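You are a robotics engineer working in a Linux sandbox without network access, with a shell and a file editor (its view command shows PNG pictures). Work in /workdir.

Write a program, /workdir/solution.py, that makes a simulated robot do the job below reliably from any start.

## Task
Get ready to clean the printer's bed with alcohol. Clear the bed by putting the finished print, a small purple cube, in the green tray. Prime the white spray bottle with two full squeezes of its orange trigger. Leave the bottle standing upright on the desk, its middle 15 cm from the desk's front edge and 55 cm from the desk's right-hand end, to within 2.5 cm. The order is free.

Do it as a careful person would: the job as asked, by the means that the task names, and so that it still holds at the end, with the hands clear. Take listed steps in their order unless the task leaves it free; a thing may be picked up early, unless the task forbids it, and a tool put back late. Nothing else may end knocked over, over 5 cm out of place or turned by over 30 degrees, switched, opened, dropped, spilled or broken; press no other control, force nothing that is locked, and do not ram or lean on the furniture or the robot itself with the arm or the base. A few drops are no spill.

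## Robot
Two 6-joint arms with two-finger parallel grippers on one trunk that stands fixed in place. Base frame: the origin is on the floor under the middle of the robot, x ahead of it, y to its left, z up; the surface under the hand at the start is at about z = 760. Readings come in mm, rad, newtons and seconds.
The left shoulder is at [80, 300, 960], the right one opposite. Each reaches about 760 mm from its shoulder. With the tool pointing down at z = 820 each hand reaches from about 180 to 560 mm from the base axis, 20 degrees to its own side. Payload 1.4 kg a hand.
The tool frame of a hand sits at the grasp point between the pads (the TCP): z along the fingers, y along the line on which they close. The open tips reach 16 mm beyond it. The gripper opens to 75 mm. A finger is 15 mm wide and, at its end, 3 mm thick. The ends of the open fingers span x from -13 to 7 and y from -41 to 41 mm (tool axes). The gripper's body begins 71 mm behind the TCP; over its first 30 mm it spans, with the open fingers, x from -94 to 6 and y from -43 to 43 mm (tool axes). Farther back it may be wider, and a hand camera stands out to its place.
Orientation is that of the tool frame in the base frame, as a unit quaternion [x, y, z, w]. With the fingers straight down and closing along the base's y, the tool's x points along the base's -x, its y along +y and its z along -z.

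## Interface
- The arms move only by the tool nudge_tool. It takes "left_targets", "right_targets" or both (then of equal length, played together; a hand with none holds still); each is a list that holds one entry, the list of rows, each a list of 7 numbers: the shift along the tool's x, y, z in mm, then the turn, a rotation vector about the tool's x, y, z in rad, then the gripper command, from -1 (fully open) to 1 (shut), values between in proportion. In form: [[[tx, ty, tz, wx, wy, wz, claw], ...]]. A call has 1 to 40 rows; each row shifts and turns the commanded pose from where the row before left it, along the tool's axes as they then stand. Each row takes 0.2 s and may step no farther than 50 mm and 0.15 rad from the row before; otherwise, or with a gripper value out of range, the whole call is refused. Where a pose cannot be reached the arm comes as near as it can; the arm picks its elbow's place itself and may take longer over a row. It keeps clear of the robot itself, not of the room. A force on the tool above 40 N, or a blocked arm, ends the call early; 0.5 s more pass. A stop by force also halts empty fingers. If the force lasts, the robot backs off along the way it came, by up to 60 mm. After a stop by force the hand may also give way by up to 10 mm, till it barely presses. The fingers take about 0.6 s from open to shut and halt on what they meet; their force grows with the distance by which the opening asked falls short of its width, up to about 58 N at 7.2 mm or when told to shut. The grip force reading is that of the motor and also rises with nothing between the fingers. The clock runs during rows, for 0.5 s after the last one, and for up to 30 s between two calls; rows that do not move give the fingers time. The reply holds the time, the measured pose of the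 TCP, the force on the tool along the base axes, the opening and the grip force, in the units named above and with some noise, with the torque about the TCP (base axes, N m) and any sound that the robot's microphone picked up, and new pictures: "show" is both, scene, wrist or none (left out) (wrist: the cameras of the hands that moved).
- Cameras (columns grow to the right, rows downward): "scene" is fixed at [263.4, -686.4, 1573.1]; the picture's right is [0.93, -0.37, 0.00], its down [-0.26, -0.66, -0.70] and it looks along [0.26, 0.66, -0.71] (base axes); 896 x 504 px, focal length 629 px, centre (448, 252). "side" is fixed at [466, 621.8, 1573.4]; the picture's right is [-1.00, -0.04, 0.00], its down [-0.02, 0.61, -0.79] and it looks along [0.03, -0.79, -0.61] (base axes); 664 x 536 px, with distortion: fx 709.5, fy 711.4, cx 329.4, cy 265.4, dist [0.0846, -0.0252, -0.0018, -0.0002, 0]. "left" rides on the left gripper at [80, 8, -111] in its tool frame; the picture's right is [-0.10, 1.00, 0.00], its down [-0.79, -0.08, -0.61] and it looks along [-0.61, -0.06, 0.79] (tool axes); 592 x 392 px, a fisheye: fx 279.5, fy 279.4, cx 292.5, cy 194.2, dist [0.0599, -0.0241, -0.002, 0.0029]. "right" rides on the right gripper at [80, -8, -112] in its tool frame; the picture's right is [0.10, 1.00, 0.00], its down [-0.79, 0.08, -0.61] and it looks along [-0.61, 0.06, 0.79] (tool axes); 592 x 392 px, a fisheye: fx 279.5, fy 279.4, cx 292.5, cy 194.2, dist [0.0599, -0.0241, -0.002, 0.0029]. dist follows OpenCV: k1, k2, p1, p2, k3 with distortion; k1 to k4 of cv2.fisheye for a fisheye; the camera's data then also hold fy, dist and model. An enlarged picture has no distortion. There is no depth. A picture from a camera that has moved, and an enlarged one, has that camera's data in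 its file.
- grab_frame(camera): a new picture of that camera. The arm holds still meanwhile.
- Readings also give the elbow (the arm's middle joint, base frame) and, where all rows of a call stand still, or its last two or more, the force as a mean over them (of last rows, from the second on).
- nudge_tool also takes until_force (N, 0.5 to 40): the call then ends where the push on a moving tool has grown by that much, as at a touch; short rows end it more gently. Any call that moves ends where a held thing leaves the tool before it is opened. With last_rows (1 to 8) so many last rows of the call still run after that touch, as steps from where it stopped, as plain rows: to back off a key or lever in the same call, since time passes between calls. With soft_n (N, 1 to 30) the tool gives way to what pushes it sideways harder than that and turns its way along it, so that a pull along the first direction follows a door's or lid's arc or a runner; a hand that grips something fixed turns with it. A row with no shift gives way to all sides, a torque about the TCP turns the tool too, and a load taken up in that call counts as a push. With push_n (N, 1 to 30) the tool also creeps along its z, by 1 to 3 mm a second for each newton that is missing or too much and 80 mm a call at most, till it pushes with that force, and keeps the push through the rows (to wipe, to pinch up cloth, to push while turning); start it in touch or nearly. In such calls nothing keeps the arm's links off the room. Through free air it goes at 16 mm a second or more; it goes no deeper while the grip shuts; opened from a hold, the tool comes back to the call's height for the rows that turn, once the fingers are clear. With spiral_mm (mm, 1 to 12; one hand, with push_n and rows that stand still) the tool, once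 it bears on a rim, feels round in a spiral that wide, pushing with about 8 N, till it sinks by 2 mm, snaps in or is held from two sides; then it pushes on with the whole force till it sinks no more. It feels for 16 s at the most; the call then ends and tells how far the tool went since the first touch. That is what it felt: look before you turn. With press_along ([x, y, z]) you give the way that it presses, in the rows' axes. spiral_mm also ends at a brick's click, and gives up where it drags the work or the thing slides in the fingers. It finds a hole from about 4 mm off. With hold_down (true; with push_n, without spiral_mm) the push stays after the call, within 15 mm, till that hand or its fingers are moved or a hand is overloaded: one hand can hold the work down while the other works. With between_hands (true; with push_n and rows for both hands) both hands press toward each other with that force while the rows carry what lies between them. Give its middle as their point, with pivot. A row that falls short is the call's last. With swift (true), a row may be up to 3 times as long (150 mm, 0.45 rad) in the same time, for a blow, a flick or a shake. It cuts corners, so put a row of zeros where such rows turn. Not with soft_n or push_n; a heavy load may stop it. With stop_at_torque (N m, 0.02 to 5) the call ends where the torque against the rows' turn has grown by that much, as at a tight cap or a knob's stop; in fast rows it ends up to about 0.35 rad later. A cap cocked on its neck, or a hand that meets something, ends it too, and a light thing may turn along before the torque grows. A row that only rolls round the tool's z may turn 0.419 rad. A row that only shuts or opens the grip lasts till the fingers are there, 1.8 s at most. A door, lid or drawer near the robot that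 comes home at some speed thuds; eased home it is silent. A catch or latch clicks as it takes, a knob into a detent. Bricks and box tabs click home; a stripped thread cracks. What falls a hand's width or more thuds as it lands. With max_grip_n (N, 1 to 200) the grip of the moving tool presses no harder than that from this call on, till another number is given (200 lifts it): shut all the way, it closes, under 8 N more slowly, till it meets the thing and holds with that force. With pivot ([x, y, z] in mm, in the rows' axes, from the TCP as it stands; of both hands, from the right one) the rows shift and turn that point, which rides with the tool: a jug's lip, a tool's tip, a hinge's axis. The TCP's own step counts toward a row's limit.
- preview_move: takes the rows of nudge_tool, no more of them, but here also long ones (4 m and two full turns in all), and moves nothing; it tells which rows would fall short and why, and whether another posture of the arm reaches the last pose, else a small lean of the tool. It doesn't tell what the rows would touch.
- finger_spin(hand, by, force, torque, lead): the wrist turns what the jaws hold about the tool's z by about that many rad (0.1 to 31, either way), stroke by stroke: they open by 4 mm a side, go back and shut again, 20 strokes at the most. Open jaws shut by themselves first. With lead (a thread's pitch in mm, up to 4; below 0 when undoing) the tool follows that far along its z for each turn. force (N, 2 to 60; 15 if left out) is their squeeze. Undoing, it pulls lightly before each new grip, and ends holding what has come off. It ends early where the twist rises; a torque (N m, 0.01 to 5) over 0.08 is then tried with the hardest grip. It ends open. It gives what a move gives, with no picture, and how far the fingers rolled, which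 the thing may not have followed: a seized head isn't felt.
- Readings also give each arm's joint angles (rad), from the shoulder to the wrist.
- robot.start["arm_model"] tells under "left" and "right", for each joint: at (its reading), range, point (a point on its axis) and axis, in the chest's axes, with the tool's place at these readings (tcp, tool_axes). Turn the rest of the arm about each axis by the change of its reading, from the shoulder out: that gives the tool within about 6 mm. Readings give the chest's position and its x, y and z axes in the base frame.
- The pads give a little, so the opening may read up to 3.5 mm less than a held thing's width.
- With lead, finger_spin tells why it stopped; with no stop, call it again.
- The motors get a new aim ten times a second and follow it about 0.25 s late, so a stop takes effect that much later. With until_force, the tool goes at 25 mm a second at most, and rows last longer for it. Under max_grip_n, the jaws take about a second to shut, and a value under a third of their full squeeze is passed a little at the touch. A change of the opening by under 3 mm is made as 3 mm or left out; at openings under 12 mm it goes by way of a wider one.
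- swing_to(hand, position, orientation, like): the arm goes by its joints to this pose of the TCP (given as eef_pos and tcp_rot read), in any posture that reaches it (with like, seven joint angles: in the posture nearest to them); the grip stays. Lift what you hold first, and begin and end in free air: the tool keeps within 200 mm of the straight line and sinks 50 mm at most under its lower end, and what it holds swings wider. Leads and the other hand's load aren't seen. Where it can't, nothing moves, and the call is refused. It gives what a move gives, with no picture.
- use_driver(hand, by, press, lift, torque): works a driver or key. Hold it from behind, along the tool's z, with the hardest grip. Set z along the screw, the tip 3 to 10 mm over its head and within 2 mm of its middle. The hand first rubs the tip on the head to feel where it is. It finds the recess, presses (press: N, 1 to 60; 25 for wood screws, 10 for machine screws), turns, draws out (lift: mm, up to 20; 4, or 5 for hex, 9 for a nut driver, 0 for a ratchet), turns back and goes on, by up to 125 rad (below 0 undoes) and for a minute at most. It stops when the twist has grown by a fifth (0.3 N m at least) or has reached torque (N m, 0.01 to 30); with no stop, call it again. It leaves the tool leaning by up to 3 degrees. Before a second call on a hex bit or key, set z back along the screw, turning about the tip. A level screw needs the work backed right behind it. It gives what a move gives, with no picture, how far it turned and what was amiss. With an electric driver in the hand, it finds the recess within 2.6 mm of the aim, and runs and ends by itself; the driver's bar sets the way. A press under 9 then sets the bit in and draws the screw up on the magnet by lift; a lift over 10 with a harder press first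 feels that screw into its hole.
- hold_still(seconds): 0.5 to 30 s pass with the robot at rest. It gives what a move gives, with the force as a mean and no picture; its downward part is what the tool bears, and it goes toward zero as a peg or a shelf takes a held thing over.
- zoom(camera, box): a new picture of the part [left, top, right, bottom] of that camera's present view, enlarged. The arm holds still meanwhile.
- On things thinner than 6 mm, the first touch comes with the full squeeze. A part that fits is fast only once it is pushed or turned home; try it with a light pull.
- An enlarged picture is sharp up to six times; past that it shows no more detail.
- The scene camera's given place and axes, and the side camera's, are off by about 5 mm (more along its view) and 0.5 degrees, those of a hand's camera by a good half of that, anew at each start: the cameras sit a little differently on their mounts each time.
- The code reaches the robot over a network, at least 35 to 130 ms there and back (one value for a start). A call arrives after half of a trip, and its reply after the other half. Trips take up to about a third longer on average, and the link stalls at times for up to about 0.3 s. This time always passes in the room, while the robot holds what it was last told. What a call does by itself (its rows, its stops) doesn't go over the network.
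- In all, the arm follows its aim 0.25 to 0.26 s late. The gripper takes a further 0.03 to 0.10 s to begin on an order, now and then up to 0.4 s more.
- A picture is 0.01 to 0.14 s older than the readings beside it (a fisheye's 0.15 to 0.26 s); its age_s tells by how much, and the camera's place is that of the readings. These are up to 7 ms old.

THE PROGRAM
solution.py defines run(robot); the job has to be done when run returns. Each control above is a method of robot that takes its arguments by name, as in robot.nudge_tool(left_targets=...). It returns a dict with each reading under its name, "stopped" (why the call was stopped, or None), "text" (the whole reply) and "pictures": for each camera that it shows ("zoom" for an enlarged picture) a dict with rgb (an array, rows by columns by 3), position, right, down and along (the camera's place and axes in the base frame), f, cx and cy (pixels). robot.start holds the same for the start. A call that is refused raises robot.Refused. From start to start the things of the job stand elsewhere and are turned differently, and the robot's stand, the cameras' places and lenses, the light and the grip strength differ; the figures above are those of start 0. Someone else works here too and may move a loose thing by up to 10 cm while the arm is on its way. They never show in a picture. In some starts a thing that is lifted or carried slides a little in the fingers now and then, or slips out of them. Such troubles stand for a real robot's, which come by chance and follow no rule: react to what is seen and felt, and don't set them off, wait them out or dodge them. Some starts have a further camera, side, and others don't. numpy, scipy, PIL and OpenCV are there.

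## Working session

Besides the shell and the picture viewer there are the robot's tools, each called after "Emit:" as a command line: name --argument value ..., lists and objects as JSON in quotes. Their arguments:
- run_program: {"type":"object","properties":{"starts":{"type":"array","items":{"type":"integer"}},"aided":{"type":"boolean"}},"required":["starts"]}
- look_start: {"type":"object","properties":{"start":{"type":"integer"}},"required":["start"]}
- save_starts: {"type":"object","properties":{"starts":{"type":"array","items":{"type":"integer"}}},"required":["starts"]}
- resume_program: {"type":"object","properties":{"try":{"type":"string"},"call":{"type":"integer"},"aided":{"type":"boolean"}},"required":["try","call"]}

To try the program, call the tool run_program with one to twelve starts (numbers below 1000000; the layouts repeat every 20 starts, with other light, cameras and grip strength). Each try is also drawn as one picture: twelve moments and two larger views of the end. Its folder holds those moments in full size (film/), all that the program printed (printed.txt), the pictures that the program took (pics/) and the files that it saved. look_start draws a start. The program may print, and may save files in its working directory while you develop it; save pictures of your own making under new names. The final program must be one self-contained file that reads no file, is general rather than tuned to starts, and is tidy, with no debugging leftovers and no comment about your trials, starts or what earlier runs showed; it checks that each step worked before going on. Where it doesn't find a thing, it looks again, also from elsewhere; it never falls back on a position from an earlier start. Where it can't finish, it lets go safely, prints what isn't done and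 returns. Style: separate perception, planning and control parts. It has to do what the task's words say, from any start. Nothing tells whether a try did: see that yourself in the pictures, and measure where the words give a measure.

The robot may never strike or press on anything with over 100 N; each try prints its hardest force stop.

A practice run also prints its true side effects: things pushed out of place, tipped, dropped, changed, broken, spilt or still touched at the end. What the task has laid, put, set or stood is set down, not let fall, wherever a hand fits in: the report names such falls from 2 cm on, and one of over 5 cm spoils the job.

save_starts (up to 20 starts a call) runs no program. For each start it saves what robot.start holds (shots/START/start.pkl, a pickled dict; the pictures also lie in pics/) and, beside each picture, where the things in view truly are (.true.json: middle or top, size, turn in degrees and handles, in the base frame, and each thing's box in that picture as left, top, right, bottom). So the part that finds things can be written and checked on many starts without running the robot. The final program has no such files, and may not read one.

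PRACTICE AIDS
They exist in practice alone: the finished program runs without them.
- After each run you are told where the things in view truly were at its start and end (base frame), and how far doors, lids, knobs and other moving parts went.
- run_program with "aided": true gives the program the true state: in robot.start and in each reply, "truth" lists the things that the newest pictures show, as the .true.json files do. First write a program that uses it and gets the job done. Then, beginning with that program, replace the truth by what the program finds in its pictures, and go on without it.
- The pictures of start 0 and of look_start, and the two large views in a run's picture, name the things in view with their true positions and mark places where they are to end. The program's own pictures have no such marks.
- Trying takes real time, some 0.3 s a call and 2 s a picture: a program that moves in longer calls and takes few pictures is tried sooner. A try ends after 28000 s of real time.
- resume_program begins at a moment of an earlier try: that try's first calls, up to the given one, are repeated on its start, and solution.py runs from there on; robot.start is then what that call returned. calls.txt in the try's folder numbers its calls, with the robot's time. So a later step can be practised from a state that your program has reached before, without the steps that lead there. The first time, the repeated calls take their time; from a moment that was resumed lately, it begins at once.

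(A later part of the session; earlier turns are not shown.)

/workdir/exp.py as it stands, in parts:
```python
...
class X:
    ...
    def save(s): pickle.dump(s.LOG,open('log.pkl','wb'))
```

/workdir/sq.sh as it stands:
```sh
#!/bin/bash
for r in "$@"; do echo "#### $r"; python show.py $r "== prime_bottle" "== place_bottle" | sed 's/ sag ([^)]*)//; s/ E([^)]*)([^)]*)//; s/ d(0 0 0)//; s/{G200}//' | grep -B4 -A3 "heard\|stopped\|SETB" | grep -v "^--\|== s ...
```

```bash
cd /workdir && ls runs/025_start54/pics | head -30; cat src/b_percep.py
```

```text
000_left.json
000_left.png
000_right.json
000_right.png
000_scene.json
000_scene.png
000_side.json
000_side.png
005_right.json
005_right.png
009_right.json
009_right.png
010_zoom.json
010_zoom.png
011_right.json
011_right.png
014_right.json
014_right.png
015_zoom.json
015_zoom.png
017_right.json
017_right.png
019_zoom.json
019_zoom.png
021_right.json
021_right.png
022_zoom.json
022_zoom.png
028_right.json
028_right.png
# =============================================================================
# Perception: find the things in pictures by fitting their outlines
# =============================================================================

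# How far a hand, and a fixed camera, commonly lie turned and shifted from their readings.
HAND_DOUBT, FIXED_DOUBT = np.repeat([4.5 * DEG, 8.0], 3), np.repeat([0.5 * DEG, 7.0], 3)
# The share of that doubt which no picture takes away, and by how many doubts a picture may surprise.
LASTING_DOUBT, MOST_DOUBTS = np.repeat([0.22, 0.45], 3), 4.5


class Belief(NamedTuple):
    """The six offsets of a camera's carrier, in units of their first doubt, and their likely changes as columns."""
    offsets: np.ndarray = np.zeros(6)
    spread: np.ndarray = np.eye(6)

    def updated(self, step, covariance):
        """After a step, and with the covariance left over, both in units of the spread."""
        left = np.sqrt(1 - LASTING_DOUBT ** 2)[:, None] * self.spread
        return Belief(self.offsets + self.spread @ step, sqrtm(left @ covariance @ left.T + np.diag(LASTING_DOUBT ** 2)))


class Carrier(NamedTuple):
    """What a camera rides on: its pose as read, its true pose for given offsets and, for a hand, its opening."""
    reading: Pose
    true_pose: Callable
    opening: float | None = None


def fixed_carrier(picture):
    def true_pose(offsets):
        twist, shift = np.split(offsets * FIXED_DOUBT, 2)
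        return Pose(picture["position"] + shift, turn(twist))

    return Carrier(true_pose(np.zeros(6)), true_pose)


class View:
    """A picture with its camera model. Fitting things to it also corrects the belief about its carrier."""

    def __init__(self, picture, carrier=None, belief=Belief(), mount=np.zeros(3)):
        self.rgb = picture["rgb"].astype(np.float32)
        self.size = np.array(self.rgb.shape[1::-1])
        self.focal = np.array([picture["f"], picture.get("fy", picture["f"])], float)
        self.centre = np.array([picture["cx"], picture["cy"]], float) - 0.5
        self.fisheye = picture.get("model") == "fisheye"
        self.dist = np.array(picture.get("dist", np.zeros(5)), float)
        self.maps = colour_maps(self.rgb)
        self.carrier = carrier or fixed_carrier(picture)
        reading = self.carrier.reading
        axes = Rotation.from_matrix(np.c_[picture["right"], picture["down"], picture["along"]]).as_matrix()
        self.camera = Pose(reading.to_own(np.array(picture["position"])) + mount, reading.axes.T @ axes)
        self.believe(belief)

    def believe(self, belief):
        self.belief, self.pose = belief, self.carrier.true_pose(belief.offsets)
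        self.eye = self.pose.to_world(self.camera.place)[0]

    def height_doubt(self, points):
        """How far off in height points may be that were placed by this view."""
        own = self.pose.to_own(points)
        moved = [self.carrier.true_pose(self.belief.offsets + change).to_world(own) for change in self.belief.spread.T]
        return np.linalg.norm((moved - points)[..., 2], axis=0)

    def project(self, points, pose=None):
        seen = self.camera.to_own((pose or self.pose).to_own(points))
        if self.fisheye:
            across = np.hypot(seen[..., :1], seen[..., 1:2]) + 1e-9
            angle = np.minimum(np.arctan2(across, seen[..., 2:]), 1.6)
            flat = seen[..., :2] / across * angle * self._stretch(angle ** 2)
        else:
            flat = np.clip(seen[..., :2] / np.maximum(seen[..., 2:], 1e-3), -9, 9)
            flat = flat * self._stretch(np.minimum((flat ** 2).sum(-1, keepdims=True), 1.5))
        return flat * self.focal + self.centre

    def _stretch(self, square):
        terms = self.dist if self.fisheye else self.dist[[0, 1, 4]]
        return np.polyval(np.r_[terms[::-1], 1], square)

    def rays(self, pixels):
        flat = (np.asarray(pixels, float) - self.centre) / self.focal
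        bent = np.linalg.norm(flat, axis=-1, keepdims=True) + 1e-9
        straight = bent
        for _ in range(10):
            straight = bent / self._stretch(straight ** 2)
        angle = straight if self.fisheye else np.arctan(straight)
        seen = np.concatenate([flat / bent * np.sin(angle), np.cos(angle)], -1)
        return seen @ (self.pose.axes @ self.camera.axes).T

    def on_level(self, pixels, height):
        """Where the pixels' rays meet a level plane."""
        rays = self.rays(pixels)
        return self.eye + rays * (height - self.eye[2]) / np.minimum(rays[..., 2:], -1e-3)

    def in_frame(self, pixels, border=2):
        inside = ((pixels >= border) & (pixels < self.size - 1 - border)).all(-1)
        if self.fisheye:
            inside &= np.linalg.norm((pixels - self.centre) / self.focal, axis=-1) < 1.08
        return inside

    def shows(self, points):
        """Whether the points lie in the picture and not behind the camera's own hand."""
        shown = self.in_frame(self.project(points))
        if self.carrier.opening is not None:
            rays = unit(points - self.eye) @ self.pose.axes
            for part in hand_parts(self.carrier.opening):
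                shown &= np.isinf(part.entry(self.camera.place, rays, pad=2.5))
        return shown

    def scale(self, point):
        """Pixels per mm at that point."""
        ray = unit(point - self.eye)
        first = unit(np.cross(ray, [0.36, 0.48, 0.8]))
        steps = self.project(point + np.array([first, np.cross(ray, first)])) - self.project(point)
        return float(np.linalg.norm(steps, axis=1).mean())

    def colour_at(self, pixels, colours):
        cols, rows = np.moveaxis(np.clip(np.rint(pixels), 0, self.size - 1).astype(int), -1, 0)
        return self.maps[colours, rows, cols]

    def rgb_at(self, pixels):
        spots = pixels.reshape(len(pixels), -1, 2).astype(np.float32)
        values = cv2.remap(self.rgb, spots, None, cv2.INTER_LINEAR, borderMode=cv2.BORDER_REPLICATE)
        return values.reshape(*pixels.shape[:-1], 3)


def likeness(rgb):
    """How much each colour shows, from log ratios so that the light's strength drops out.

    A step of about one is a plain edge of that colour.
    """
    r, g, b = np.moveaxis(np.log(rgb + 10), -1, 0)
    return np.stack([
        np.clip(np.minimum(r - g, 0.6 * (b - g)), 0.02, 0.3) / 0.2,
        np.clip(g - np.maximum(r, b), -0.05, 0.3) / 0.25,
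        np.clip(np.minimum(r - b, 4 * (r - g) + 0.2), 0.2, 1.8) / 0.5,
        np.minimum(np.minimum(r, g), b) / 0.4,
        (r + g) / 0.4,
        -np.maximum(r, g) / 0.5,
    ])


def colour_maps(rgb):
    return likeness(cv2.GaussianBlur(rgb, (0, 0), 0.8))


def visible_outline(view, thing):
    points, normals, colours, weights = thing.shape.outline(thing.to_own(view.eye))
    shown = view.shows(thing.to_world(points))
    return points[shown], normals[shown], colours[shown], weights[shown], weights.sum()


def contrast(view, thing, places, gap):
    """For each place, how well the thing's outline there parts its colours from the surround."""
    points, normals, colours, weights = thing.shape.outline(thing.to_own(view.eye))
    sides = np.stack([points - gap * normals, points + gap * normals]) @ thing.axes.T
    pixels = view.project(np.asarray(places)[:, None, None] + sides)
    values = view.colour_at(pixels, colours)
    steps = np.clip(values[:, 0] - values[:, 1], -0.5, 1) * view.in_frame(pixels).all(1)
    return steps @ weights / weights.sum()


def trace_edges(view, points, normals, colours, reach):
    """Search across the outline for its edge. Gives pixels, pixel normals and edge strengths."""
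    pixels = view.project(points)
    along = unit(view.project(points + 0.3 * unit(np.cross(normals, points - view.eye))) - pixels)
    across = along[:, ::-1] * [1, -1]
    across *= np.sign(((view.project(points + 0.3 * normals) - pixels) * across).sum(1))[:, None]
    step = max(0.5, reach / 24)
    offsets = step * np.arange(-np.ceil(reach / step) - 6, np.ceil(reach / step) + 7)
    lanes = pixels[:, None, None] + offsets[:, None, None] * across[:, None, None]
    lanes = lanes + np.array([-1.2, 0, 1.2])[:, None] * along[:, None, None]
    rgb = view.rgb_at(lanes).mean(2)
    rows = np.arange(len(points))
    fall = -ndimage.gaussian_filter1d(likeness(rgb)[colours, rows], 2.2, axis=1, order=1, mode="nearest") * 5.5
    fall *= view.in_frame(lanes[:, :, 1], 1)
    best = 6 + np.argmax((fall * (1 - 0.5 * (offsets / reach) ** 2))[:, 6:-6], axis=1)
    near = best[:, None] + np.arange(-4, 5)
    change = np.gradient(rgb, axis=1)[rows[:, None], near]
    pull = np.maximum((change * change.sum(1, keepdims=True)).sum(-1), 0) ** 2 + 1e-9
    found = (offsets[near] * pull).sum(1) / pull.sum(1)
    return pixels + found[:, None] * across, across, fall[rows, best]


def edge_weights(strength):
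    return np.clip(strength / 0.3 - 0.3, 0, 1)


def solve_robustly(residuals, start, prior, doubt, weights, width):
    """Gauss-Newton with Cauchy weights on the residuals and a Gaussian prior on the values.

    Gives the values and, in units of their doubts, their covariance.
    """
    values = start.copy()
    for _ in range(6):
        now = residuals(values)
        slopes = np.array([(residuals(values + 1e-3 * d * e) - now) / 1e-3
                           for d, e in zip(doubt, np.eye(len(values)))]).T
        trust = weights / (1 + (now / width) ** 2) / (2 * width) ** 2
        normal = slopes.T @ (trust[:, None] * slopes) + np.eye(len(values))
        values -= doubt * np.linalg.solve(normal, slopes.T @ (trust * now) + (values - prior) / doubt)
    return values, np.linalg.inv(normal)


def fit(view, things, reach):
    """Fit the things, and the view's belief, to the edges within reach (mm) of their outlines."""
    belief = view.belief
    values, prior, doubt = np.zeros(6), np.zeros(6), np.ones(6)
    for thing in things:
        square = isinstance(thing.shape, Edges)
        values = np.r_[values, thing.place, thing.yaw]
        prior = np.r_[prior, thing.place[:2], thing.level, 0 if square else thing.yaw]
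        doubt = np.r_[doubt, 60, 60, 0.3, (0.7 if square else 15) * DEG]

    def posed(trial):
        return [replace(t, place=v[:3], yaw=v[3]) for t, v in zip(things, trial[6:].reshape(-1, 4))]

    def residuals(trial):
        world = np.vstack([t.to_world(own) for t, own in zip(posed(trial), samples)])
        pose = view.carrier.true_pose(belief.offsets + belief.spread @ trial[:6])
        return ((view.project(world, pose) - targets) * across).sum(1)

    for share in (1, 0.7, 0.45, 0.25, 0.12, 0.06):
        samples, traced, totals = [], [], []
        for thing in posed(values):
            points, normals, colours, weights, total = visible_outline(view, thing)
            if len(points) < 8:
                return [replace(t, match=0.0) for t in things]
            world = thing.to_world(points)
            scale = view.scale(world.mean(0))
            pixels = max(3.0, reach * share * scale)
            found, normal, strength = trace_edges(view, world, normals @ thing.axes.T, colours, pixels)
            samples.append(points)
            totals.append(max(weights.sum(), 0.4 * total))
            traced.append((found, normal, weights * edge_weights(strength),
                           np.full(len(points), max(0.6, pixels / 5, 0.35 * scale))))
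        targets, across, weights, widths = (np.concatenate(column) for column in zip(*traced))
        values, covariance = solve_robustly(residuals, values, prior, doubt, weights, widths)
        view.believe(belief.updated(values[:6], covariance[:6, :6]))
    hits = np.split(weights * (np.abs(residuals(values)) < 2 * widths), np.cumsum([len(s) for s in samples])[:-1])
    return [replace(t, match=float(hit.sum() / total)) for t, hit, total in zip(posed(values), hits, totals)]


def best_guess(view, guesses, gap):
    """Of (thing, places) pairs, the thing at the place where it stands out most, and how much."""
    best = (None, -1.0)
    for thing, places in guesses:
        scores = contrast(view, thing, places, gap)
        if scores.max() > best[1]:
            best = (replace(thing, place=places[scores.argmax()]), float(scores.max()))
    return best


def best_fit(view, things, reach, least):
    """Fit each guess by itself and keep the best that is good enough, with its belief."""
    before, best = view.belief, (least, None, view.belief)
    for thing in things:
        view.believe(before)
        fitted, = fit(view, [thing], reach)
        surprise = np.linalg.norm(np.linalg.solve(before.spread, view.belief.offsets - before.offsets))
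        if fitted.match > best[0] and surprise < MOST_DOUBTS:
            best = (fitted.match, fitted, view.belief)
    view.believe(best[2])
    return best[1]


def spots_on_ray(view, pixel, height, ranges):
    """Those spots along a pixel's ray that may lie at that height, within the arms' reach."""
    spots = view.eye + ranges[:, None] * view.rays(pixel)
    near = np.abs(spots[:, 2] - height) < 10 + 3 * view.height_doubt(spots)
    return spots[near & (spots[:, 0] > 250) & (spots[:, 0] < 900) & (np.abs(spots[:, 1]) < 600)]


def colour_peaks(view, colour, count):
    """Pixels in the middle of patches that stand out in that colour, at any size."""
    peaks, image = [], view.maps[colour]
    for size in 1, 2, 4, 8:
        small = cv2.resize(image, None, fx=1 / size, fy=1 / size, interpolation=cv2.INTER_AREA)
        blobs = cv2.GaussianBlur(small, (0, 0), 2.5) - cv2.GaussianBlur(small, (0, 0), 7)
        rows, cols = np.nonzero((blobs == ndimage.maximum_filter(blobs, 7)) & (blobs > 0.12))
        peaks += [(blobs[r, c], (np.array([c, r]) + 0.5) * size - 0.5, size) for r, c in zip(rows, cols)]
    return [peak[1:] for peak in sorted(peaks, key=lambda peak: -peak[0])[:count]]


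def find_mount(view):
    """How far a hand's camera sits from its given place, in the tool's frame, by its fingers' edges."""
    eye, points, normals = view.camera.place, [], []
    for side in (-1, 1):
        for outward, edge in zip((-side, side), FINGER_EDGES):
            corners = (np.array(edge) + [0, view.carrier.opening / 2, 0]) * [1, side, 1]
            for start, end in zip(corners, corners[1:]):
                normal = unit(np.cross(end - start, start - eye))
                points += list(np.linspace(start, end, 7))
                normals += [view.pose.axes @ normal * np.sign(normal[1]) * outward] * 7

    def residuals(trial):
        return ((view.project(view.pose.to_world(points - trial)) - targets) * across).sum(1)

    mount = np.zeros(3)
    for reach in 16, 10, 5, 3:
        targets, across, strength = trace_edges(view, view.pose.to_world(points - mount), np.array(normals), DARK, reach)
        weights = edge_weights(strength)
        mount, _ = solve_robustly(residuals, mount, np.zeros(3), np.full(3, 4.0), weights, reach / 5)
    hits = (weights * (np.abs(residuals(mount)) < 1.2)).reshape(4, -1).mean(1)
    return mount if hits.min() > 0.4 else None


def find_bottle(view):
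    """The upright bottle, searched from its orange collar."""
    trunk, seeds = Shape(BOTTLE_TRUNK, 5.0), []
    for pixel, size in colour_peaks(view, ORANGE, 80):
        spots = spots_on_ray(view, pixel, DESK_Z + COLLAR_Z, 90 * 1.04 ** np.arange(80))
        spots = np.array([s for s in spots if 4 < 2 * COLLAR_RADIUS * view.scale(s) / size < 24])
        if len(spots):
            feet = (spots[:, None] - grid([0], [0], COLLAR_Z + np.array([-4, 2, 8]))).reshape(-1, 3)
            facing = np.arctan2(*(feet[0] - view.eye)[1::-1])
            guesses = [(Thing(trunk, feet[len(feet) // 2], facing + yaw), feet) for yaw in (0, np.pi / 2)]
            seeds.append(best_guess(view, guesses, 5.0))
    guesses = []
    for seed, _ in sorted(seeds, key=lambda seed: -seed[1])[:3]:
        ray = seed.place + COLLAR_Z * UP - view.eye
        moves = grid((-0.08, -0.04, 0, 0.04, 0.08), (-4, 0, 4), (-4, 0, 4))
        feet = seed.place + moves @ np.array([ray, unit(np.cross(ray, UP)), UP])
        turned = [(Thing(replace(BOTTLE, spacing=4.0), seed.place, yaw), feet) for yaw in np.arange(0, 360, 20) * DEG]
        guesses.append(replace(best_guess(view, turned, 3.0)[0], shape=BOTTLE))
    return best_fit(view, guesses, 8.0, 0.5)


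def find_cube(view, levels=(BED_Z, DESK_Z)):
    """The purple cube, on the bed or down on the desk."""
    _, _, stats, middles = cv2.connectedComponentsWithStats((view.maps[PURPLE] > 0.95).astype(np.uint8))
    guesses = []
    for index in 1 + np.argsort(-stats[1:, cv2.CC_STAT_AREA])[:15]:
        area, (wide, high) = stats[index, cv2.CC_STAT_AREA], stats[index, 2:4]
        if area < 20 or area < 0.25 * wide * high:
            continue
        ray = view.rays(middles[index])
        ranges = 100 * view.scale(view.eye + 100 * ray) * 1.2 * CUBE_SIZE / np.sqrt(area) * 1.05 ** np.arange(-10, 6)
        for level in levels:
            spots = spots_on_ray(view, middles[index], level + CUBE_SIZE / 2, ranges)
            if len(spots):
                moves = grid((-3, 0, 3), (-3, 0, 3)) @ np.array([unit(np.cross(ray, UP)), UP])
                feet = (spots[:, None] + moves).reshape(-1, 3) - CUBE_SIZE / 2 * UP
                turned = [(Thing(CUBE, feet[len(feet) // 2], yaw, level), feet) for yaw in np.arange(0, 90, 15) * DEG]
                guesses.append(best_guess(view, turned, 2.5))
    guesses = [thing for thing, score in sorted(guesses, key=lambda guess: -guess[1])[:3] if score > 0.4]
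    return best_fit(view, guesses, 4.0, 0.55)


def find_tray(view):
    rows, cols = np.nonzero(view.maps[GREEN, ::3, ::3] > 0.7)
    spots = view.on_level(3.0 * np.c_[cols, rows], DESK_Z + TRAY_RIM / 2)
    spots = spots[(spots[:, 0] > 200) & (spots[:, 0] < 900) & (np.abs(spots[:, 1]) < 700)]
    if len(spots) < 40:
        return None
    middle = np.r_[np.median(spots[:, :2], axis=0), DESK_Z]
    steps = np.arange(-84, 85, 12)
    rough = [(Thing(TRAY, middle, yaw), middle + grid(steps, steps, [0])) for yaw in np.arange(0, 180, 8) * DEG]
    guess, _ = best_guess(view, rough, 9.0)
    return best_fit(view, [guess, replace(guess, yaw=guess.yaw + np.pi / 2)], 22.0, 0.5)


def map_tray(view, tray):
    """Distance to the nearest part in the tray, on a 1 mm grid in the tray's frame."""
    own = grid(*(np.arange(-half, half + 1) for half in TRAY_HALF), [TRAY_FLOOR])
    shape = (2 * TRAY_HALF + 1).astype(int)
    rgb = view.rgb_at(view.project(tray.to_world(own)).reshape(*shape, 2))
    rgb = cv2.GaussianBlur(rgb, (0, 0), 1.0)
    eye = tray.to_own(view.eye)
    at_rim = own + (eye - own) * (TRAY_RIM - TRAY_FLOOR) / (eye[2] - TRAY_FLOOR)

    def inside(points, margin):
        return (np.abs(points[:, :2]) < TRAY_HALF - margin).all(1).reshape(shape)

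    foreign = (likeness(rgb)[GREEN] < 0.5) & inside(own, TRAY_WALL + 2)
    rough = np.hypot(*np.gradient(np.log(rgb[..., 1] + 10))) > 0.06
    rough &= inside(own, TRAY_WALL + 6) & inside(at_rim, TRAY_WALL + 6)
    taken = ndimage.binary_opening(foreign | rough, np.ones((2, 2)))
    taken |= ndimage.binary_fill_holes(ndimage.binary_closing(taken, iterations=4))
    return ndimage.distance_transform_edt(~taken)


def shows_cube_in(view, tray):
    """Whether the tray holds a purple patch of about the size of the cube's top."""
    xs, ys = (np.arange(TRAY_WALL - half, half - TRAY_WALL) for half in TRAY_HALF)
    spots = tray.to_world(grid(xs, ys, [TRAY_FLOOR + CUBE_SIZE]))
    purple = (view.colour_at(view.project(spots), PURPLE) > 0.95) & view.shows(spots)
    return ndimage.binary_opening(purple.reshape(len(xs), len(ys)), np.ones((5, 5))).sum() > 0.3 * CUBE_SIZE ** 2


def strongest_line(steps, slopes):
    """The line (row at the middle column, slope) along which a map's steps add up most."""
    columns = np.arange(steps.shape[1]) - steps.shape[1] // 2
    rows = np.arange(steps.shape[0])[:, None, None] + np.rint(slopes[:, None] * columns).astype(int)
    sums = steps[np.clip(rows, 0, len(steps) - 1), np.arange(steps.shape[1])].sum(-1)
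    row, slope = np.unravel_index(sums.argmax(), sums.shape)
    return row, slopes[slope]


def find_desk(view):
    """The desk's front right corner. Its front face ends above the darker floor, but may be lighter or darker than its top."""
    xs, ys = np.arange(180, 800, 2.0), np.arange(-850, 150, 2.0)
    spots, size = grid(xs, ys, [DESK_Z]), (len(xs), len(ys))

    def steps(points, axis):
        rgb, shown = view.rgb_at(view.project(points).reshape(*size, 2)), view.shows(points).reshape(size)
        r, g, b = np.moveaxis(np.log(cv2.GaussianBlur(rgb, (0, 0), 0.7) + 10), -1, 0)
        wood = shown & (r - g > 0.08) & (r - b > 0.25)
        rise = np.roll(r + g, -2, axis) - np.roll(r + g, 2, axis)
        crest = np.abs(rise) > 0.7 * ndimage.maximum_filter1d(np.abs(rise), 7, axis)
        return np.clip(rise, -0.1, 0.3) * crest * np.roll(wood, -2, axis) * np.roll(shown, 3, axis)

    slopes = np.arange(-0.24, 0.241, 0.004)
    row, slope = strongest_line(0.5 * steps(spots, 0) + steps(spots - DESK_THICKNESS * UP, 0), slopes)
    front = xs[row] + slope * (ys - ys[len(ys) // 2])
    on_desk = (xs[:, None] > front) & (xs[:, None] < front + 300) & (ys < -200)
    column, lean = strongest_line((steps(spots, 1) * on_desk).T, slopes)
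    right = ys[column] + lean * (front[column] - xs[len(xs) // 2])
    return Thing(DESK, np.array([np.interp(right, ys, front), right, DESK_Z]), -slope)


def find_bed(view, cube):
    """The printer's bed, from the foremost strip of its width that has the colour round the cube."""
    steps = np.arange(-240, 241, 2.0)
    square, offsets = (len(steps), len(steps)), grid(steps, steps, [0])
    spots = cube.place * [1, 1, 0] + BED_Z * UP + offsets
    rgb = cv2.GaussianBlur(view.rgb_at(view.project(spots).reshape(*square, 2)), (0, 0), 0.7)
    shade = np.log(rgb + 10).reshape(-1, 3)
    behind_cube = CUBE.parts[0].entry(cube.to_own(view.eye), unit(spots - view.eye) @ cube.axes, pad=4)
    shown = view.shows(spots) & np.isinf(behind_cube)
    usual = np.median(shade[shown & (np.linalg.norm(offsets, axis=1) < 35)], axis=0)
    odd = shown & ((shade - usual).max(1) > 0.45)
    depth = 40
    seen, amiss = (ndimage.uniform_filter(mask.reshape(square).astype(float), (depth // 2, int(BED_HALF[1]) - 2)).ravel()
                   for mask in (shown, odd))
    possible = (seen > 0.4) & (offsets[:, 0] < depth / 2) & (np.abs(offsets[:, 1]) < BED_HALF[1])
    cost = np.where(possible, amiss / (seen + 1e-9) + 3e-4 * offsets[:, 0], np.inf)
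    return Thing(BED, spots[cost.argmin()] + [BED_HALF[0] - depth / 2 - BED_LIP, 0, 0], 0.0, BED_Z)


def seek(view, finder):
    """Run the finder. While the thing fits badly and the hand is much in doubt, begin from other likely offsets.

    The tray alone shows the hand's tilt so well that it may overrule what was believed of it.
    """
    before, thing = view.belief, finder(view)
    belief, good = view.belief, 0.8
    if finder is find_tray:
        before, good = Belief(), 0.93
    for angle in np.arange(6) * 60 * DEG if np.linalg.norm(before.spread[:2]) > 0.8 else ():
        if thing and thing.match > good:
            break
        view.believe(before._replace(offsets=before.offsets + 1.7 * before.spread[:, :2] @ (np.sin(angle), np.cos(angle))))
        other = finder(view)
        if other and other.match > max(0.7, thing.match + 0.02 if thing else 0):
            thing, belief = other, view.belief
    view.believe(belief)
    return thing


def track(view, thing, finder):
    """The thing near its last known place; where it fits badly there, the finder may do better."""
    before = view.belief
    near = best_fit(view, [thing], 3 * thing.shape.spacing + 2, 0.5) if thing else None
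    if near and near.match > 0.75:
        return near
    fitted = view.belief
    view.believe(before)
    anew = finder(view)
    if anew and (not near or anew.match > near.match + 0.03):
        return anew
    view.believe(fitted)
    return near


def refit(view, thing):
    """The thing close to its last place, seen from a hand that has moved little since."""
    return best_fit(view, [thing], 6.0, 0.5)


def survey(view, last_bottle):
    """The tray and, as far as they show, the desk's corner and the bottle, under their names.

    The tray and the desk's edges fix the camera; the small, far bottle must not sway it.
    """
    alone = seek(view, find_tray)
    if not alone or alone.match < 0.75:
        return {}
    belief, tray = view.belief, alone
    for reach in 12.0, 5.0:
        tray, desk = fit(view, [tray, find_desk(view)], reach)
    if tray.match < 0.75 or desk.match < 0.45:
        view.believe(belief)
        return {"tray": alone}
    belief = view.belief
    view.believe(belief._replace(spread=0.01 * belief.spread))
    bottle = track(view, last_bottle, find_bottle)
    view.believe(belief)
    return {"tray": tray, "desk": desk} | ({"bottle": bottle} if bottle and bottle.match > 0.6 else {})
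```

```bash
cd /workdir && cat dev.py | head -80; python -c "
from PIL import Image
ims=[Image.open(f'runs/025_start54/pics/{n}.png').convert('RGB') for n in ['017_right','019_zoom','021_right','022_zoom']]
print([i.size for i in ims])
W=Image.new('RGB',(1184,784))
for k,i in enumerate(ims):
    i.thumbnail((592,392)); W.paste(i,((k%2)*592,(k//2)*392))
W.save('/tmp/v.png')"
```

```text
import glob,pickle,sys,types
def build(parts='ab'):
    return ''.join(open(f).read() for f in sorted(glob.glob('/workdir/src/*.py')) if f.split('/')[-1][0] in parts)
open('/workdir/built.py','w').write(build('abcde'))
from built import *
def load(n,run='005'):
    D={}; last=None
    for r in pickle.load(open(f'/workdir/runs/{run}_start{n}/log.pkl','rb')):
        if 'left_eef_pos' in r: last=r
        if 'tag' in r: D[r['tag']]={**last,**r}
    return D
def hview(D,tag):
    r=D[tag]; b=D[tag.replace('_z','')]; h=list(b['pictures'])[0]
    return View(list(r['pictures'].values())[0],(np.array(b[h+'_eef_pos']),Rotation.from_quat(b[h+'_tcp_rot']).as_matrix()),b[h+'_gripper_width'])
def tthing(k,what):
    if what=='cube': t=k['test cube']; return Thing(CUBE,np.array(t['centre'])-[0,0,10],t['yaw']*DEG,t['centre'][2]-10)
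    if what=='tray': t=k['finished parts tray']; return Thing(TRAY,np.array(t['centre'])-[0,0,15],t['yaw']*DEG)
    if what=='desk': t=k['oak desk']; return Thing(DESK,np.array(t['centre'])+[-416,-905,380.],0)
    if what=='bed': t=k['oak desk']; return Thing(BED,np.array(t['centre'])+[-35,-594,528.],0,908.)
    if what=='bottle':
        t=k['alcohol spray']; a=t['yaw']*DEG; return Thing(BOTTLE,np.r_[t['centre'][0]+9.5*np.cos(a),t['centre'][1]+9.5*np.sin(a),760.],a-np.pi)
def draw(v,things,k=1,flip=True):
    im=cv2.resize(v.rgb[...,::-1].astype(np.uint8),None,fx=k,fy=k,interpolation=cv2.INTER_CUBIC)
    for t in things:
        if t is None: continue
        p=visible_outline(v,t)[0]
        for u in v.project(t.to_world(p)): cv2.circle(im,tuple(np.rint((u+.5)*k-.5).astype(int)),1,(255,255,0),-1)
    return im[::-1,::-1].copy() if flip and v.carrier.opening is not None else im
def es(v):
    rd=v.carrier.reading; return 'E[%.1f %.1f %.1f|%.0f %.0f %.0f]'%(*(turn_vector(v.pose.axes@rd.axes.T)/DEG),*(v.pose.place-rd.place))
def ts(t,T):
    if t is None: return 'None'
    per={id(CUBE):np.pi/2,id(TRAY):np.pi}.get(id(T.shape),2*np.pi); d=t.place-T.place
    return f'({d[0]:.0f},{d[1]:.0f},{d[2]:.0f} y{wrap(t.yaw-T.yaw,per)/DEG:.0f} m{t.match:.2f})'
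def tile(ims,nx,h):
    ims=[cv2.resize(i,(int(i.shape[1]*h/i.shape[0]),h),interpolation=cv2.INTER_AREA) for i in ims]
    rows=[np.hstack(ims[i:i+nx]) for i in range(0,len(ims),nx)]; W=max(r.shape[1] for r in rows)
    return np.vstack([np.pad(r,((0,0),(0,W-r.shape[1]),(0,0))) for r in rows])
def rec(run):
    R={r['call']:r for r in pickle.load(open(glob.glob(f'/workdir/runs/{run}*/rec.pkl')[0],'rb'))}
    return R
def mkarms(run):
    import tr,os
    n=int(run.split('start')[1]); f=glob.glob(f'/workdir/runs/{run}*/start.pkl')
    class Rb: start=pickle.load(open(f[0],'rb')) if f else tr.start(n)
    return {h:Arm(Rb,h) for h in('left','right')}
def rview(R,n,arms=None):
    r=R[n]; name,p=list(r['pictures'].items())[0]; p=dict(p,rgb=cv2.imdecode(p['rgb'],1))
    if name in('scene','side'): return View(p)
    if name=='zoom': r=R[n-1]; name=list(r['pictures'])[0]
    arms[name]._note(r); return arms[name]._view(p)
def ktruth(r):
    k=r['known']; K={'oak desk':k.get('desk'),'alcohol spray':k.get('bottle'),'finished parts tray':k.get('tray'),'test cube':k.get('cube')}
    return {w:tthing(K,w) for w,n in(('desk','oak desk'),('bottle','alcohol spray'),('tray','finished parts tray'),('cube','test cube')) if K[n]}
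[(592, 392), (592, 592), (592, 392), (592, 592)]
```

View /tmp/v.png

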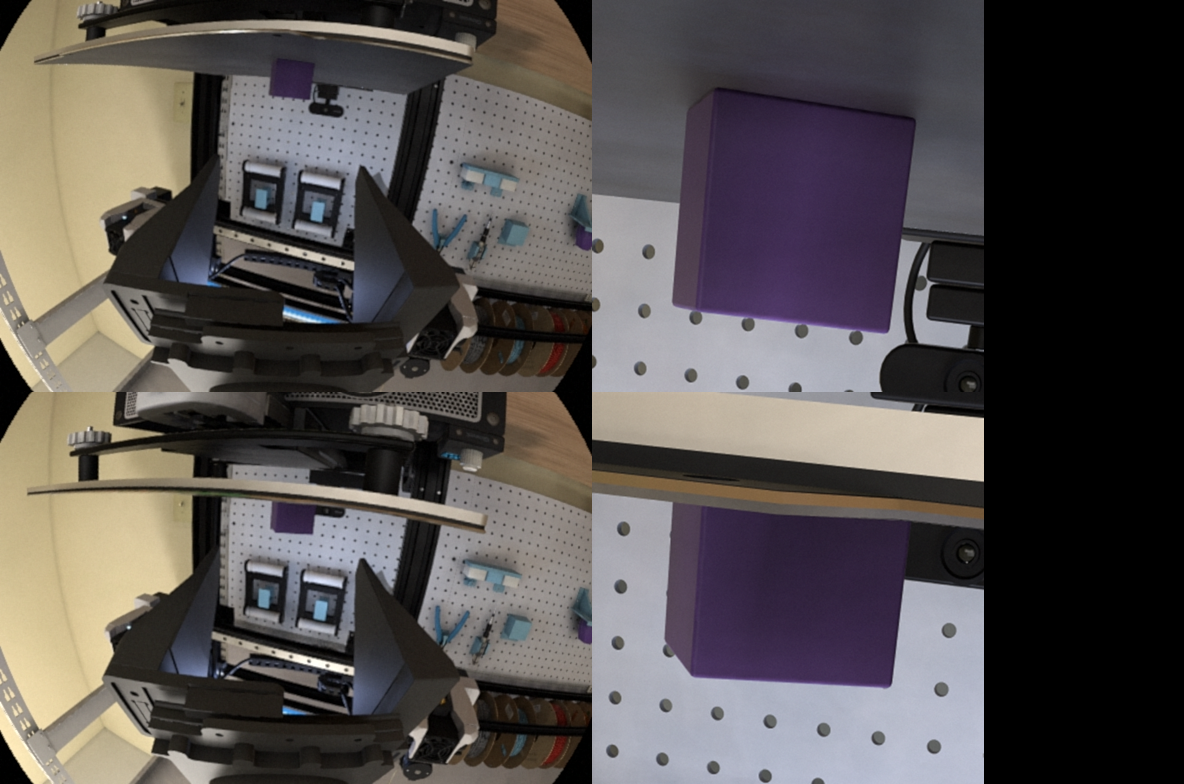

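```bash
cd /workdir && cat src/c_plan.py
```

```text
# =============================================================================
# Planning: reach, clearance, paths, vantage points and grasps
# =============================================================================

def tool_pose(point, at, yaw, pitch):
    """The poses that put a point of the tool at a place, pointing along yaw and dipping by pitch."""
    angles = np.stack(np.broadcast_arrays(yaw, pitch - np.pi / 2), -1)
    axes = Rotation.from_euler("ZY", angles).as_matrix() * [-1, 1, -1]
    return Pose(at - axes @ point, axes)


def between(start, end, shares):
    swing = turn_vector(start.axes.T @ end.axes)
    shares = np.asarray(shares, float)[:, None]
    return Pose(start.place + shares * (end.place - start.place),
                start.axes @ Rotation.from_rotvec(shares * swing).as_matrix())


def distance(start, end, radius=200.0):
    """How far apart two poses are: the shift, or the turn's sweep at that radius if it is more."""
    return max(np.linalg.norm(end.place - start.place), radius * np.linalg.norm(turn_vector(start.axes.T @ end.axes)))


def turn_from(before, after):
    """The least turn between two measurements of a thing. The cube and the tray look the same from several sides."""
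    return wrap(after.yaw - before.yaw, {CUBE: np.pi / 2, TRAY: np.pi}.get(before.shape, 2 * np.pi))


def change(before, after):
    """How far apart two measurements of a thing are: the shift, or the sweep of its turn."""
    radius = {CUBE: 50, TRAY: 130}.get(before.shape, 100)
    return max(np.linalg.norm(after.place - before.place), radius * abs(turn_from(before, after)))


def hops(*points):
    """Poses a short step apart along straight lines through these."""
    for start, end in zip(points, points[1:]):
        count = 1 + int(np.linalg.norm(end.place - start.place) / 16)
        yield from map(Pose, *between(start, end, np.arange(1, count + 1) / count))


class Reach:
    """An arm's geometry, from the robot's own model of its joints."""

    def __init__(self, model, chest):
        self.base, shoulder, _, elbow, bend, swivel, roll = np.array(model["point"]) + chest
        tool = Pose(np.array(model["tcp"]) + chest, np.array(model["tool_axes"]).T)
        wrist = roll + tool.axes[:, 2] * ((swivel - roll) @ tool.axes[:, 2])
        self.wrist = tool.to_own(wrist)
        self.shoulder = np.array([np.linalg.norm((shoulder - self.base)[:2]), (shoulder - self.base)[2]])
        self.links = np.linalg.norm(np.diff([shoulder, elbow, bend, wrist], axis=0), axis=1)
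        joints = [0, 1, 3, 4, 5, 6]
        self.limits = np.array(model["range"])[joints] + (self.angles(tool) - np.array(model["at"])[joints])[:, None]

    def _solve(self, pose):
        upper, fore, hand = self.links
        wrist = pose.to_world(self.wrist)[..., 0, :] - self.base
        out = unit(wrist * [1, 1, 0])
        side, along = np.cross(UP, out), pose.axes[..., 2]
        aslant = (along * side).sum(-1)
        pointing = unit(along - aslant[..., None] * side)
        span = wrist - hand * pointing - self.shoulder[0] * out - self.shoulder[1] * UP
        length = np.linalg.norm(span, axis=-1)

        def dip(vector):
            return np.arctan2(-vector[..., 2], (vector * out).sum(-1))

        def corner(a, b, opposite):
            return np.arccos(np.clip((a ** 2 + b ** 2 - opposite ** 2) / (2 * a * b), -1, 1))

        shoulder, elbow = dip(span) - corner(upper, length, fore), np.pi - corner(upper, fore, length)
        hinge = (np.cross(side, pointing)[..., None] * pose.axes).sum(-2)
        angles = [np.arctan2(out[..., 1], out[..., 0]), shoulder, elbow, wrap(dip(pointing) - shoulder - elbow),
                  np.arcsin(aslant), np.arctan2(-hinge[..., 1], hinge[..., 0])]
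        return np.stack(angles, -1), upper + fore - length

    def angles(self, pose):
        """The six joints' angles for these poses, counted from the arm's plane and the level."""
        return self._solve(pose)[0]

    def pose(self, angles):
        heading, dips = turn(angles[0] * UP), np.cumsum(angles[1:4])
        out, height = self.shoulder + [self.links @ np.cos(dips), -self.links @ np.sin(dips)]
        axes = heading @ turn([0, dips[-1] - np.pi / 2, 0]) * [-1, 1, -1] @ turn([-angles[4], 0, 0]) @ turn(angles[5] * UP)
        return Pose(self.base + heading @ [out, 0, height] - axes @ self.wrist, axes)

    def margin(self, pose, offsets):
        """How far within reach the poses are, in mm, truly and as the joints read with these offsets.

        A joint's room counts by its sweep at the hand.
        """
        angles, spare = self._solve(pose)
        read = angles - offsets
        room = np.minimum(np.minimum(angles, read) - self.limits[:, 0], self.limits[:, 1] - np.maximum(angles, read))
        read_spare = self.links[:2].sum() * read[..., 2] * np.abs(read[..., 2]) / 8
        return np.minimum(np.minimum(spare, read_spare), 150 * room.min(-1))

    def modes(self, pose):
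        """As columns, the joints' steps that turn the tool about each axis, and shift it along each."""
        steps = 1e-4 * np.eye(6)
        moved = Pose(pose.place + steps[:, 3:], Rotation.from_rotvec(steps[:, :3]).as_matrix() @ pose.axes)
        return (self.angles(moved) - self.angles(pose)).T / 1e-4

    def levers(self, angles):
        """How fast the TCP rises with each joint, in m per rad."""
        return np.array([self.pose(angles + 1e-3 * step).place[2] for step in np.eye(6)]) - self.pose(angles).place[2]

    def covers(self, point):
        """Whether the point is near enough for the hand to get to it, pointing level."""
        return np.linalg.norm((point - self.base)[:2]) < self.shoulder[0] + self.links.sum() + np.linalg.norm(self.wrist) + 30

    def bearing(self, point):
        return float(np.arctan2(*(point - self.base)[1::-1]))


def box_distance(points, low, high):
    beyond = np.maximum(np.array(low) - points, points - np.array(high))
    return np.linalg.norm(np.maximum(beyond, 0), axis=-1) + np.minimum(beyond.max(-1), 0)


@dataclass
class World:
    """What is known of the workplace so far."""
    desk: Thing | None = None
    bed: Thing | None = None
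    tray: Thing | None = None
    tray_room: np.ndarray | None = None
    bottle: Thing | None = None
    cube: Thing | None = None

    def note(self, **things):
        """Take in new measurements, with their frames turned least, since maps and grasps ride on these."""
        for name, thing in things.items():
            known = getattr(self, name)
            setattr(self, name, replace(thing, yaw=known.yaw + turn_from(known, thing)) if known else thing)

    @property
    def goal(self):
        return self.desk.to_world([GOAL_FROM_FRONT, GOAL_FROM_RIGHT, 0])

    def way_to_goal(self, bottle):
        return (self.goal - bottle.to_world(BOTTLE_MIDDLE)) * [1, 1, 0]

    def tray_distance(self, points):
        """Distance to the tray's walls and to what lies in it."""
        own = self.tray.to_own(points)
        outside = box_distance(own[..., :2], -TRAY_HALF, TRAY_HALF)
        walls = np.maximum(np.abs(outside + TRAY_WALL / 2) - TRAY_WALL / 2, own[..., 2] - TRAY_RIM)
        room = np.maximum(outside, 0)
        if self.tray_room is not None:
            cells = np.rint(np.clip(own[..., :2], -TRAY_HALF, TRAY_HALF) + TRAY_HALF).astype(int)
            room = np.hypot(room, self.tray_room[cells[..., 0], cells[..., 1]])
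        return np.minimum(walls, np.maximum(room, own[..., 2] - TRAY_PARTS_TOP))

    def distance(self, points):
        """Distance from points to the nearest known obstacle."""
        found = [points[..., 2] - DESK_Z]
        if self.desk:
            found = [box_distance(self.desk.to_own(points), (0, 0, -DESK_Z), (900, 1900, 0))]
        for thing, boxes in (self.bed, PRINTER_BOXES), (self.bottle, BOTTLE_BOXES):
            if thing:
                found += [box_distance(thing.to_own(points), *box) for box in boxes]
        if self.tray:
            found.append(self.tray_distance(points))
        return np.min(found, axis=0)

    def clearance(self, pose, opening, floor=None):
        """The hand's distance from all obstacles at these poses; its fingers may come down to a floor."""
        fingers, rest = hand_spheres(opening)
        fingers = np.vstack([fingers, [*CUBE_IN_TOOL, 0.7 * CUBE_SIZE]])
        middles = pose.to_world(fingers[:, :3])
        if floor is not None:
            middles[..., 2] = np.maximum(middles[..., 2], floor + fingers[:, 3] + AMPLE_CLEARANCE)
        middles = np.concatenate([middles, pose.to_world(rest[:, :3])], -2)
        return (self.distance(middles) - np.r_[fingers[:, 3], rest[:, 3]]).min(-1)


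PRINTER_BOXES = (((-122, -118, -55), (120, 118, 0)), ((-45, -150, -150), (300, 160, -35)), ((60, -260, 0), (300, 220, 500)),
                 ((0, -260, 170), (300, 220, 500)))
BOTTLE_BOXES = (((-45, -27, 0), (39, 27, 110)), ((-40, -17, 0), (59, 17, BOTTLE_HEIGHT)))
AMPLE_CLEARANCE, AMPLE_MARGIN = 18.0, 22.0
CUBE_IN_TOOL, CUBE_HOVER, RELEASE_OPENING = np.array([3.0, 0.0, 9.5]), 48.0, 32.0


def shortfall(values, ample):
    """A cost that is nil for ample values, one at half of that, and steep below."""
    return (2 * np.maximum(ample - values, 0) / ample) ** 3


def plan_path(world, arm, end):
    """Way points from the arm's pose to the end: straight, or by the best single detour."""
    start = arm.pose

    def cost(points):
        total = 0.0
        for a, b in zip([start] + points, points):
            poses = between(a, b, np.linspace(0, 1, 3 + int(distance(a, b) / 15)))
            risk = shortfall(world.clearance(poses, arm.opening), 35.0) + shortfall(arm.margin(poses), 10.0)
            total += distance(a, b) * (1 + 5 * risk.mean())
        return total

    paths = [[end]]
    if cost([end]) > 1.05 * distance(start, end):
        stops = between(start, end, (0, 0.5, 1))
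        paths += [[Pose(place + shift, axes), end] for place in stops.place for axes in stops.axes
                  for shift in grid((0, -70, -140), [0], (-60, 0, 60, 130))]
    return min(paths, key=cost)


def rest_pose(world, arm):
    """High over the desk's front edge, where the right hand sees the corner, the tray and the goal."""
    if arm.side == "left":
        return tool_pose(np.zeros(3), np.array([330.0, 270.0, 1060.0]), 0.0, 50 * DEG)
    camera = world.desk.place + [-150, 320, 340] if world.desk else arm.reach.base + [115, 110, 160]
    return tool_pose(CAMERA_IN_TOOL, camera, 0.0, 72 * DEG)


def search_spots(arm):
    """Places to look at, spread over the arm's side of the desk."""
    spots = np.array([(560, 150), (720, 200), (680, 0), (450, 80), (450, 330), (620, 400)])
    return np.c_[spots * [1, np.sign(arm.reach.base[1])], np.full(len(spots), DESK_Z + 60)]


def best_view(thing):
    """The point to look at, and the range and slope from which the thing is measured best."""
    if thing.shape is TRAY:
        return thing.place, 400, 65 * DEG
    if thing.shape is CUBE:
        return (thing.place - [55, 0, 0], 240, 40 * DEG) if thing.level == BED_Z else (thing.place, 260, 55 * DEG)
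    return thing.place + 130 * UP, 330, 25 * DEG


def plan_vantage(world, arm, target, span, slope):
    """A pose whose camera sees the target beside the fingertips, from about that range and slope."""
    ranges, slopes, swerves = grid(span * np.array([0.8, 1, 1.25, 1.6]), np.arange(10, 80, 5) * DEG, (0, -0.3, 0.3)).T
    yaws = arm.reach.bearing(target) + swerves
    rays = np.c_[np.cos(slopes) * np.cos(yaws), np.cos(slopes) * np.sin(yaws), -np.sin(slopes)]
    poses = tool_pose(CAMERA_IN_TOOL, target - ranges[:, None] * rays, yaws, slopes + CAMERA_TILT - 17 * DEG)
    cost = (3 * np.abs(np.log(ranges / span)) + 3 * np.abs(slopes - slope) + 2 * np.abs(swerves)
            + shortfall(arm.margin(poses), AMPLE_MARGIN) + shortfall(world.clearance(poses, arm.opening), 60.0))
    return Pose(poses.place[cost.argmin()], poses.axes[cost.argmin()])


class Grasp(NamedTuple):
    """A point of the tool, the point of a thing that it is to meet, the tool's yaw from the thing's, and its pitch."""
    in_tool: np.ndarray
    in_thing: np.ndarray
    yaw: float
    pitch: float

    def pose(self, thing):
        return tool_pose(self.in_tool, thing.to_world(self.in_thing), thing.yaw + self.yaw, self.pitch)


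def hovering(pose, height=CUBE_HOVER):
    """The pose raised by that much, and drawn back the more the flatter the fingers point."""
    return pose.moved(height * (UP - 0.5 * pose.axes[..., 2] * [1, 1, 0]))


def descent_cost(world, arm, poses, opening, floor):
    """The cost of coming down to these poses from a hover."""
    stages = [hovering(poses, height) for height in np.linspace(0, CUBE_HOVER, 4)]
    clearance = np.min([world.clearance(stage, opening, floor) for stage in stages], axis=0)
    margin = np.minimum(arm.margin(stages[0]), arm.margin(stages[-1]))
    return shortfall(clearance, AMPLE_CLEARANCE) + shortfall(margin, AMPLE_MARGIN)


def plan_cube_grasp(world, arm, cube):
    """A grasp across two faces of the cube, as steep as the reach allows."""
    middle = CUBE_SIZE / 2 * UP
    swerves, pitches = grid(np.arange(-60, 61, 4) * DEG, np.arange(10, 91, 2.5) * DEG).T
    yaws = arm.reach.bearing(cube.place) + swerves
    poses = tool_pose(CUBE_IN_TOOL, cube.to_world(middle), yaws, pitches)
    cost = (descent_cost(world, arm, poses, FULL_OPENING, cube.level) + 1.5 * np.abs(pitches - 75 * DEG)
            + (wrap(yaws - cube.yaw, np.pi / 2) / (25 * DEG)) ** 2 + 0.3 * np.abs(swerves))
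    if cost.min() > 12:
        raise Setback("no grasp reaches the cube")
    return Grasp(CUBE_IN_TOOL, middle, yaws[cost.argmin()] - cube.yaw, pitches[cost.argmin()])


def plan_cube_drop(world, arm, held):
    """Where and how to set the cube down on the tray's free floor, tilted as little as can be."""
    spots = grid(*(np.arange(22 - half, half - 21, 6) for half in TRAY_HALF), [TRAY_FLOOR + CUBE_SIZE / 2 + 3])
    room = world.tray_distance(world.tray.to_world(spots))
    if room.max() < CUBE_SIZE / 2:
        raise Setback("the tray shows no room for the cube")
    spots, room = spots[room > 0.4 * room.max()], room[room > 0.4 * room.max()]
    best = (np.inf, None)
    for swerve, pitch in grid(np.arange(-45, 46, 15) * DEG, np.arange(40, 91, 7) * DEG):
        yaw = arm.reach.bearing(world.tray.place) + swerve
        poses = tool_pose(CUBE_IN_TOOL, world.tray.to_world(spots), yaw, pitch)
        cost = (descent_cost(world, arm, poses, RELEASE_OPENING, DESK_Z + TRAY_FLOOR) - room / 30
                + ((pitch - held.pitch) / (30 * DEG)) ** 2 + 0.3 * abs(swerve))
        if cost.min() < best[0]:
            best = (cost.min(), Grasp(CUBE_IN_TOOL, spots[cost.argmin()], yaw - world.tray.yaw, pitch))
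    return best[1]


class Hold(NamedTuple):
    """A way to take the bottle's neck: a point on the fingers' slanted edge, the point of the bottle that it
    is to meet, the opening with which the fingers get there, and the turns from square, the best one first."""
    in_tool: np.ndarray
    in_thing: np.ndarray
    opening: float
    swerves: np.ndarray


# To carry, the fingers pass inside the trigger and under the collar. To squeeze, they have to cover
# the trigger's knee, since their edge would wedge its lower part aside, yet stay under the head;
# the finger on the trigger's side reaches a little deeper, so that the bottle can't turn out of them.
CARRY = Hold(np.array([-15.5, 0.0, 3.0]), np.array([0.0, 0.0, 160.0]), 49.0, np.array([0, -4, 4, -8, 8, -12, 12]) * DEG)
SQUEEZE = Hold(np.array([-21.0, 0.0, -2.0]), np.array([(TRIGGER_FRONT - COLLAR_RADIUS) / 2, 0.0, 173.5]), FULL_OPENING,
               np.array([3, 1, 6, 9]) * DEG)
BOTTLE_STAND_OFFS = (90.0, 52.0, 25.0)


def backed_off(pose, length):
    """The pose drawn back level, against the way that the fingers point."""
    return pose.moved(-length * unit(pose.axes[..., 2] * [1, 1, 0]))


def stand_offs(arm, pose):
    """How far short of the grasp the hand halts to look; the farthest halt only where it can be reached."""
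    return BOTTLE_STAND_OFFS[int(arm.margin(backed_off(pose, BOTTLE_STAND_OFFS[0])) < 8):]


def plan_neck_grasp(world, arm, hold, places):
    """A grasp from the side, closing along the nozzle, that serves with the bottle at each of these places."""
    sides, swerves, pitches = grid((-1, 1), hold.swerves, np.arange(0, 31, 2) * DEG).T
    grasps = Grasp(hold.in_tool, hold.in_thing, sides * (90 * DEG + swerves), pitches)
    cost = 2 * np.abs(pitches - 4 * DEG) + 4 * np.abs(swerves - hold.swerves[0])
    for place in places:
        poses = grasps.pose(replace(world.bottle, place=place))
        for stage in poses, backed_off(poses, BOTTLE_STAND_OFFS[1]):
            cost += shortfall(arm.margin(stage), 12.0)
            cost += shortfall(replace(world, bottle=None).clearance(stage, FULL_OPENING), AMPLE_CLEARANCE)
    if cost.min() > 20:
        raise Setback("no grasp reaches the bottle")
    return grasps._replace(yaw=grasps.yaw[cost.argmin()], pitch=pitches[cost.argmin()])


def carry_height(world, end):
    """How high to lift the bottle on its way: just off the desk, or over the tray."""
    feet = np.linspace(world.bottle.place, end, 20) + 10 * UP
    over_tray = world.tray and replace(world, tray_room=None).tray_distance(feet).min() < 50
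    return 17.0 + (TRAY_PARTS_TOP if over_tray else 0.0)
```

```bash
cd /workdir && grep -h "plan_cube_grasp" runs/02[0-5]_start*/dbg.txt | awk '{print $(NF-1)}' | sort | uniq -c | sort -k2 -V; grep -B12 -A2 "SETBACK pick_cube" runs/025_start58/dbg.txt | grep -v "miss (" | sed 's/ E([^)]*)([^)]*)//' | cut -c1-170
```

```text
      8 p18
      1 p22
      3 p28
      4 p30
      7 p32
      3 p35
      2 p38
      1 p40
     11 p42
      3 p45
      4 p48
      2 p50
      3 p52
      1 p68
    [13] plan_path (658 -152 983) (716 -152 973) c25 m24 0.6s
  14 28.2 r n8 d(118 13 3) -> (715.9 -148.8 968.5) y25 p29 F(-10 -2 -2) w75.0 g0.1  
    [16] zoom cube(760 -133 908) y47 m0.78 err(25 7 0) y11
    [16] again cube(760 -133 908) y47 m0.78 err(25 7 0) y11 
  17 31.0 r n4 d(18 14 -27) -> (737.4 -138.4 949.0) y36 p28 F(-7 -0 0) w75.0 g0.1  
  18 31.9 r n1 d(0 0 0) -> (737.5 -138.6 949.1) y36 p28 F(-4 0 1) w75.0 g0.0  
    [20] zoom cube(739 -142 908) y37 m1.00 err(4 -2 -0) y1
  21 34.4 r n3 d(-9 -8 42) -> (729.0 -144.6 972.6) y37 p28 F(6 1 -1) w75.0 g0.0  
  22 35.2 r n1 d(0 0 0) -> (729.0 -144.6 972.4) y36 p29 F(3 2 -1) w75.0 g0.1  
!! SETBACK pick_cube the cube has moved as the hand came near
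!! SETBACK clear_bed the cube has moved as the hand came near
== clear_bed
--
    [26] plan_path (611 -161 993) c67 m21 0.0s
  27 45.9 r n12 d(205 17 30) -> (609.9 -156.4 993.2) y16 p51 F(4 1 2) w75.0 g0.1  
    [28] find_cube cube(746 -139 908) y34 m0.96 err(11 1 -0) y-2 0.1s
    [28] fit cube(740 -140 908) y33 m0.94 err(5 -0 -0) y-3 | bed(765 -200 908) y-0 m0.72 err(4 -1 0) y-0
    [29] zoom cube(742 -140 908) y36 m1.00 err(7 -0 -0) y-0
== pick_cube
    [29] plan_cube_grasp (0 0 10) y-11 p28 0.2s
    [29] plan_path (664 -155 983) (716 -152 973) c25 m19 0.5s
  30 50.3 r n8 d(106 19 2) -> (711.4 -148.0 971.9) y25 p28 F(-12 -1 -2) w75.0 g0.0  
    [32] zoom cube(762 -132 908) y48 m0.78 err(27 8 0) y12
!! SETBACK pick_cube the cube has moved as the hand came near
!! SETBACK clear_bed the cube has moved as the hand came near
== clear_bed
```

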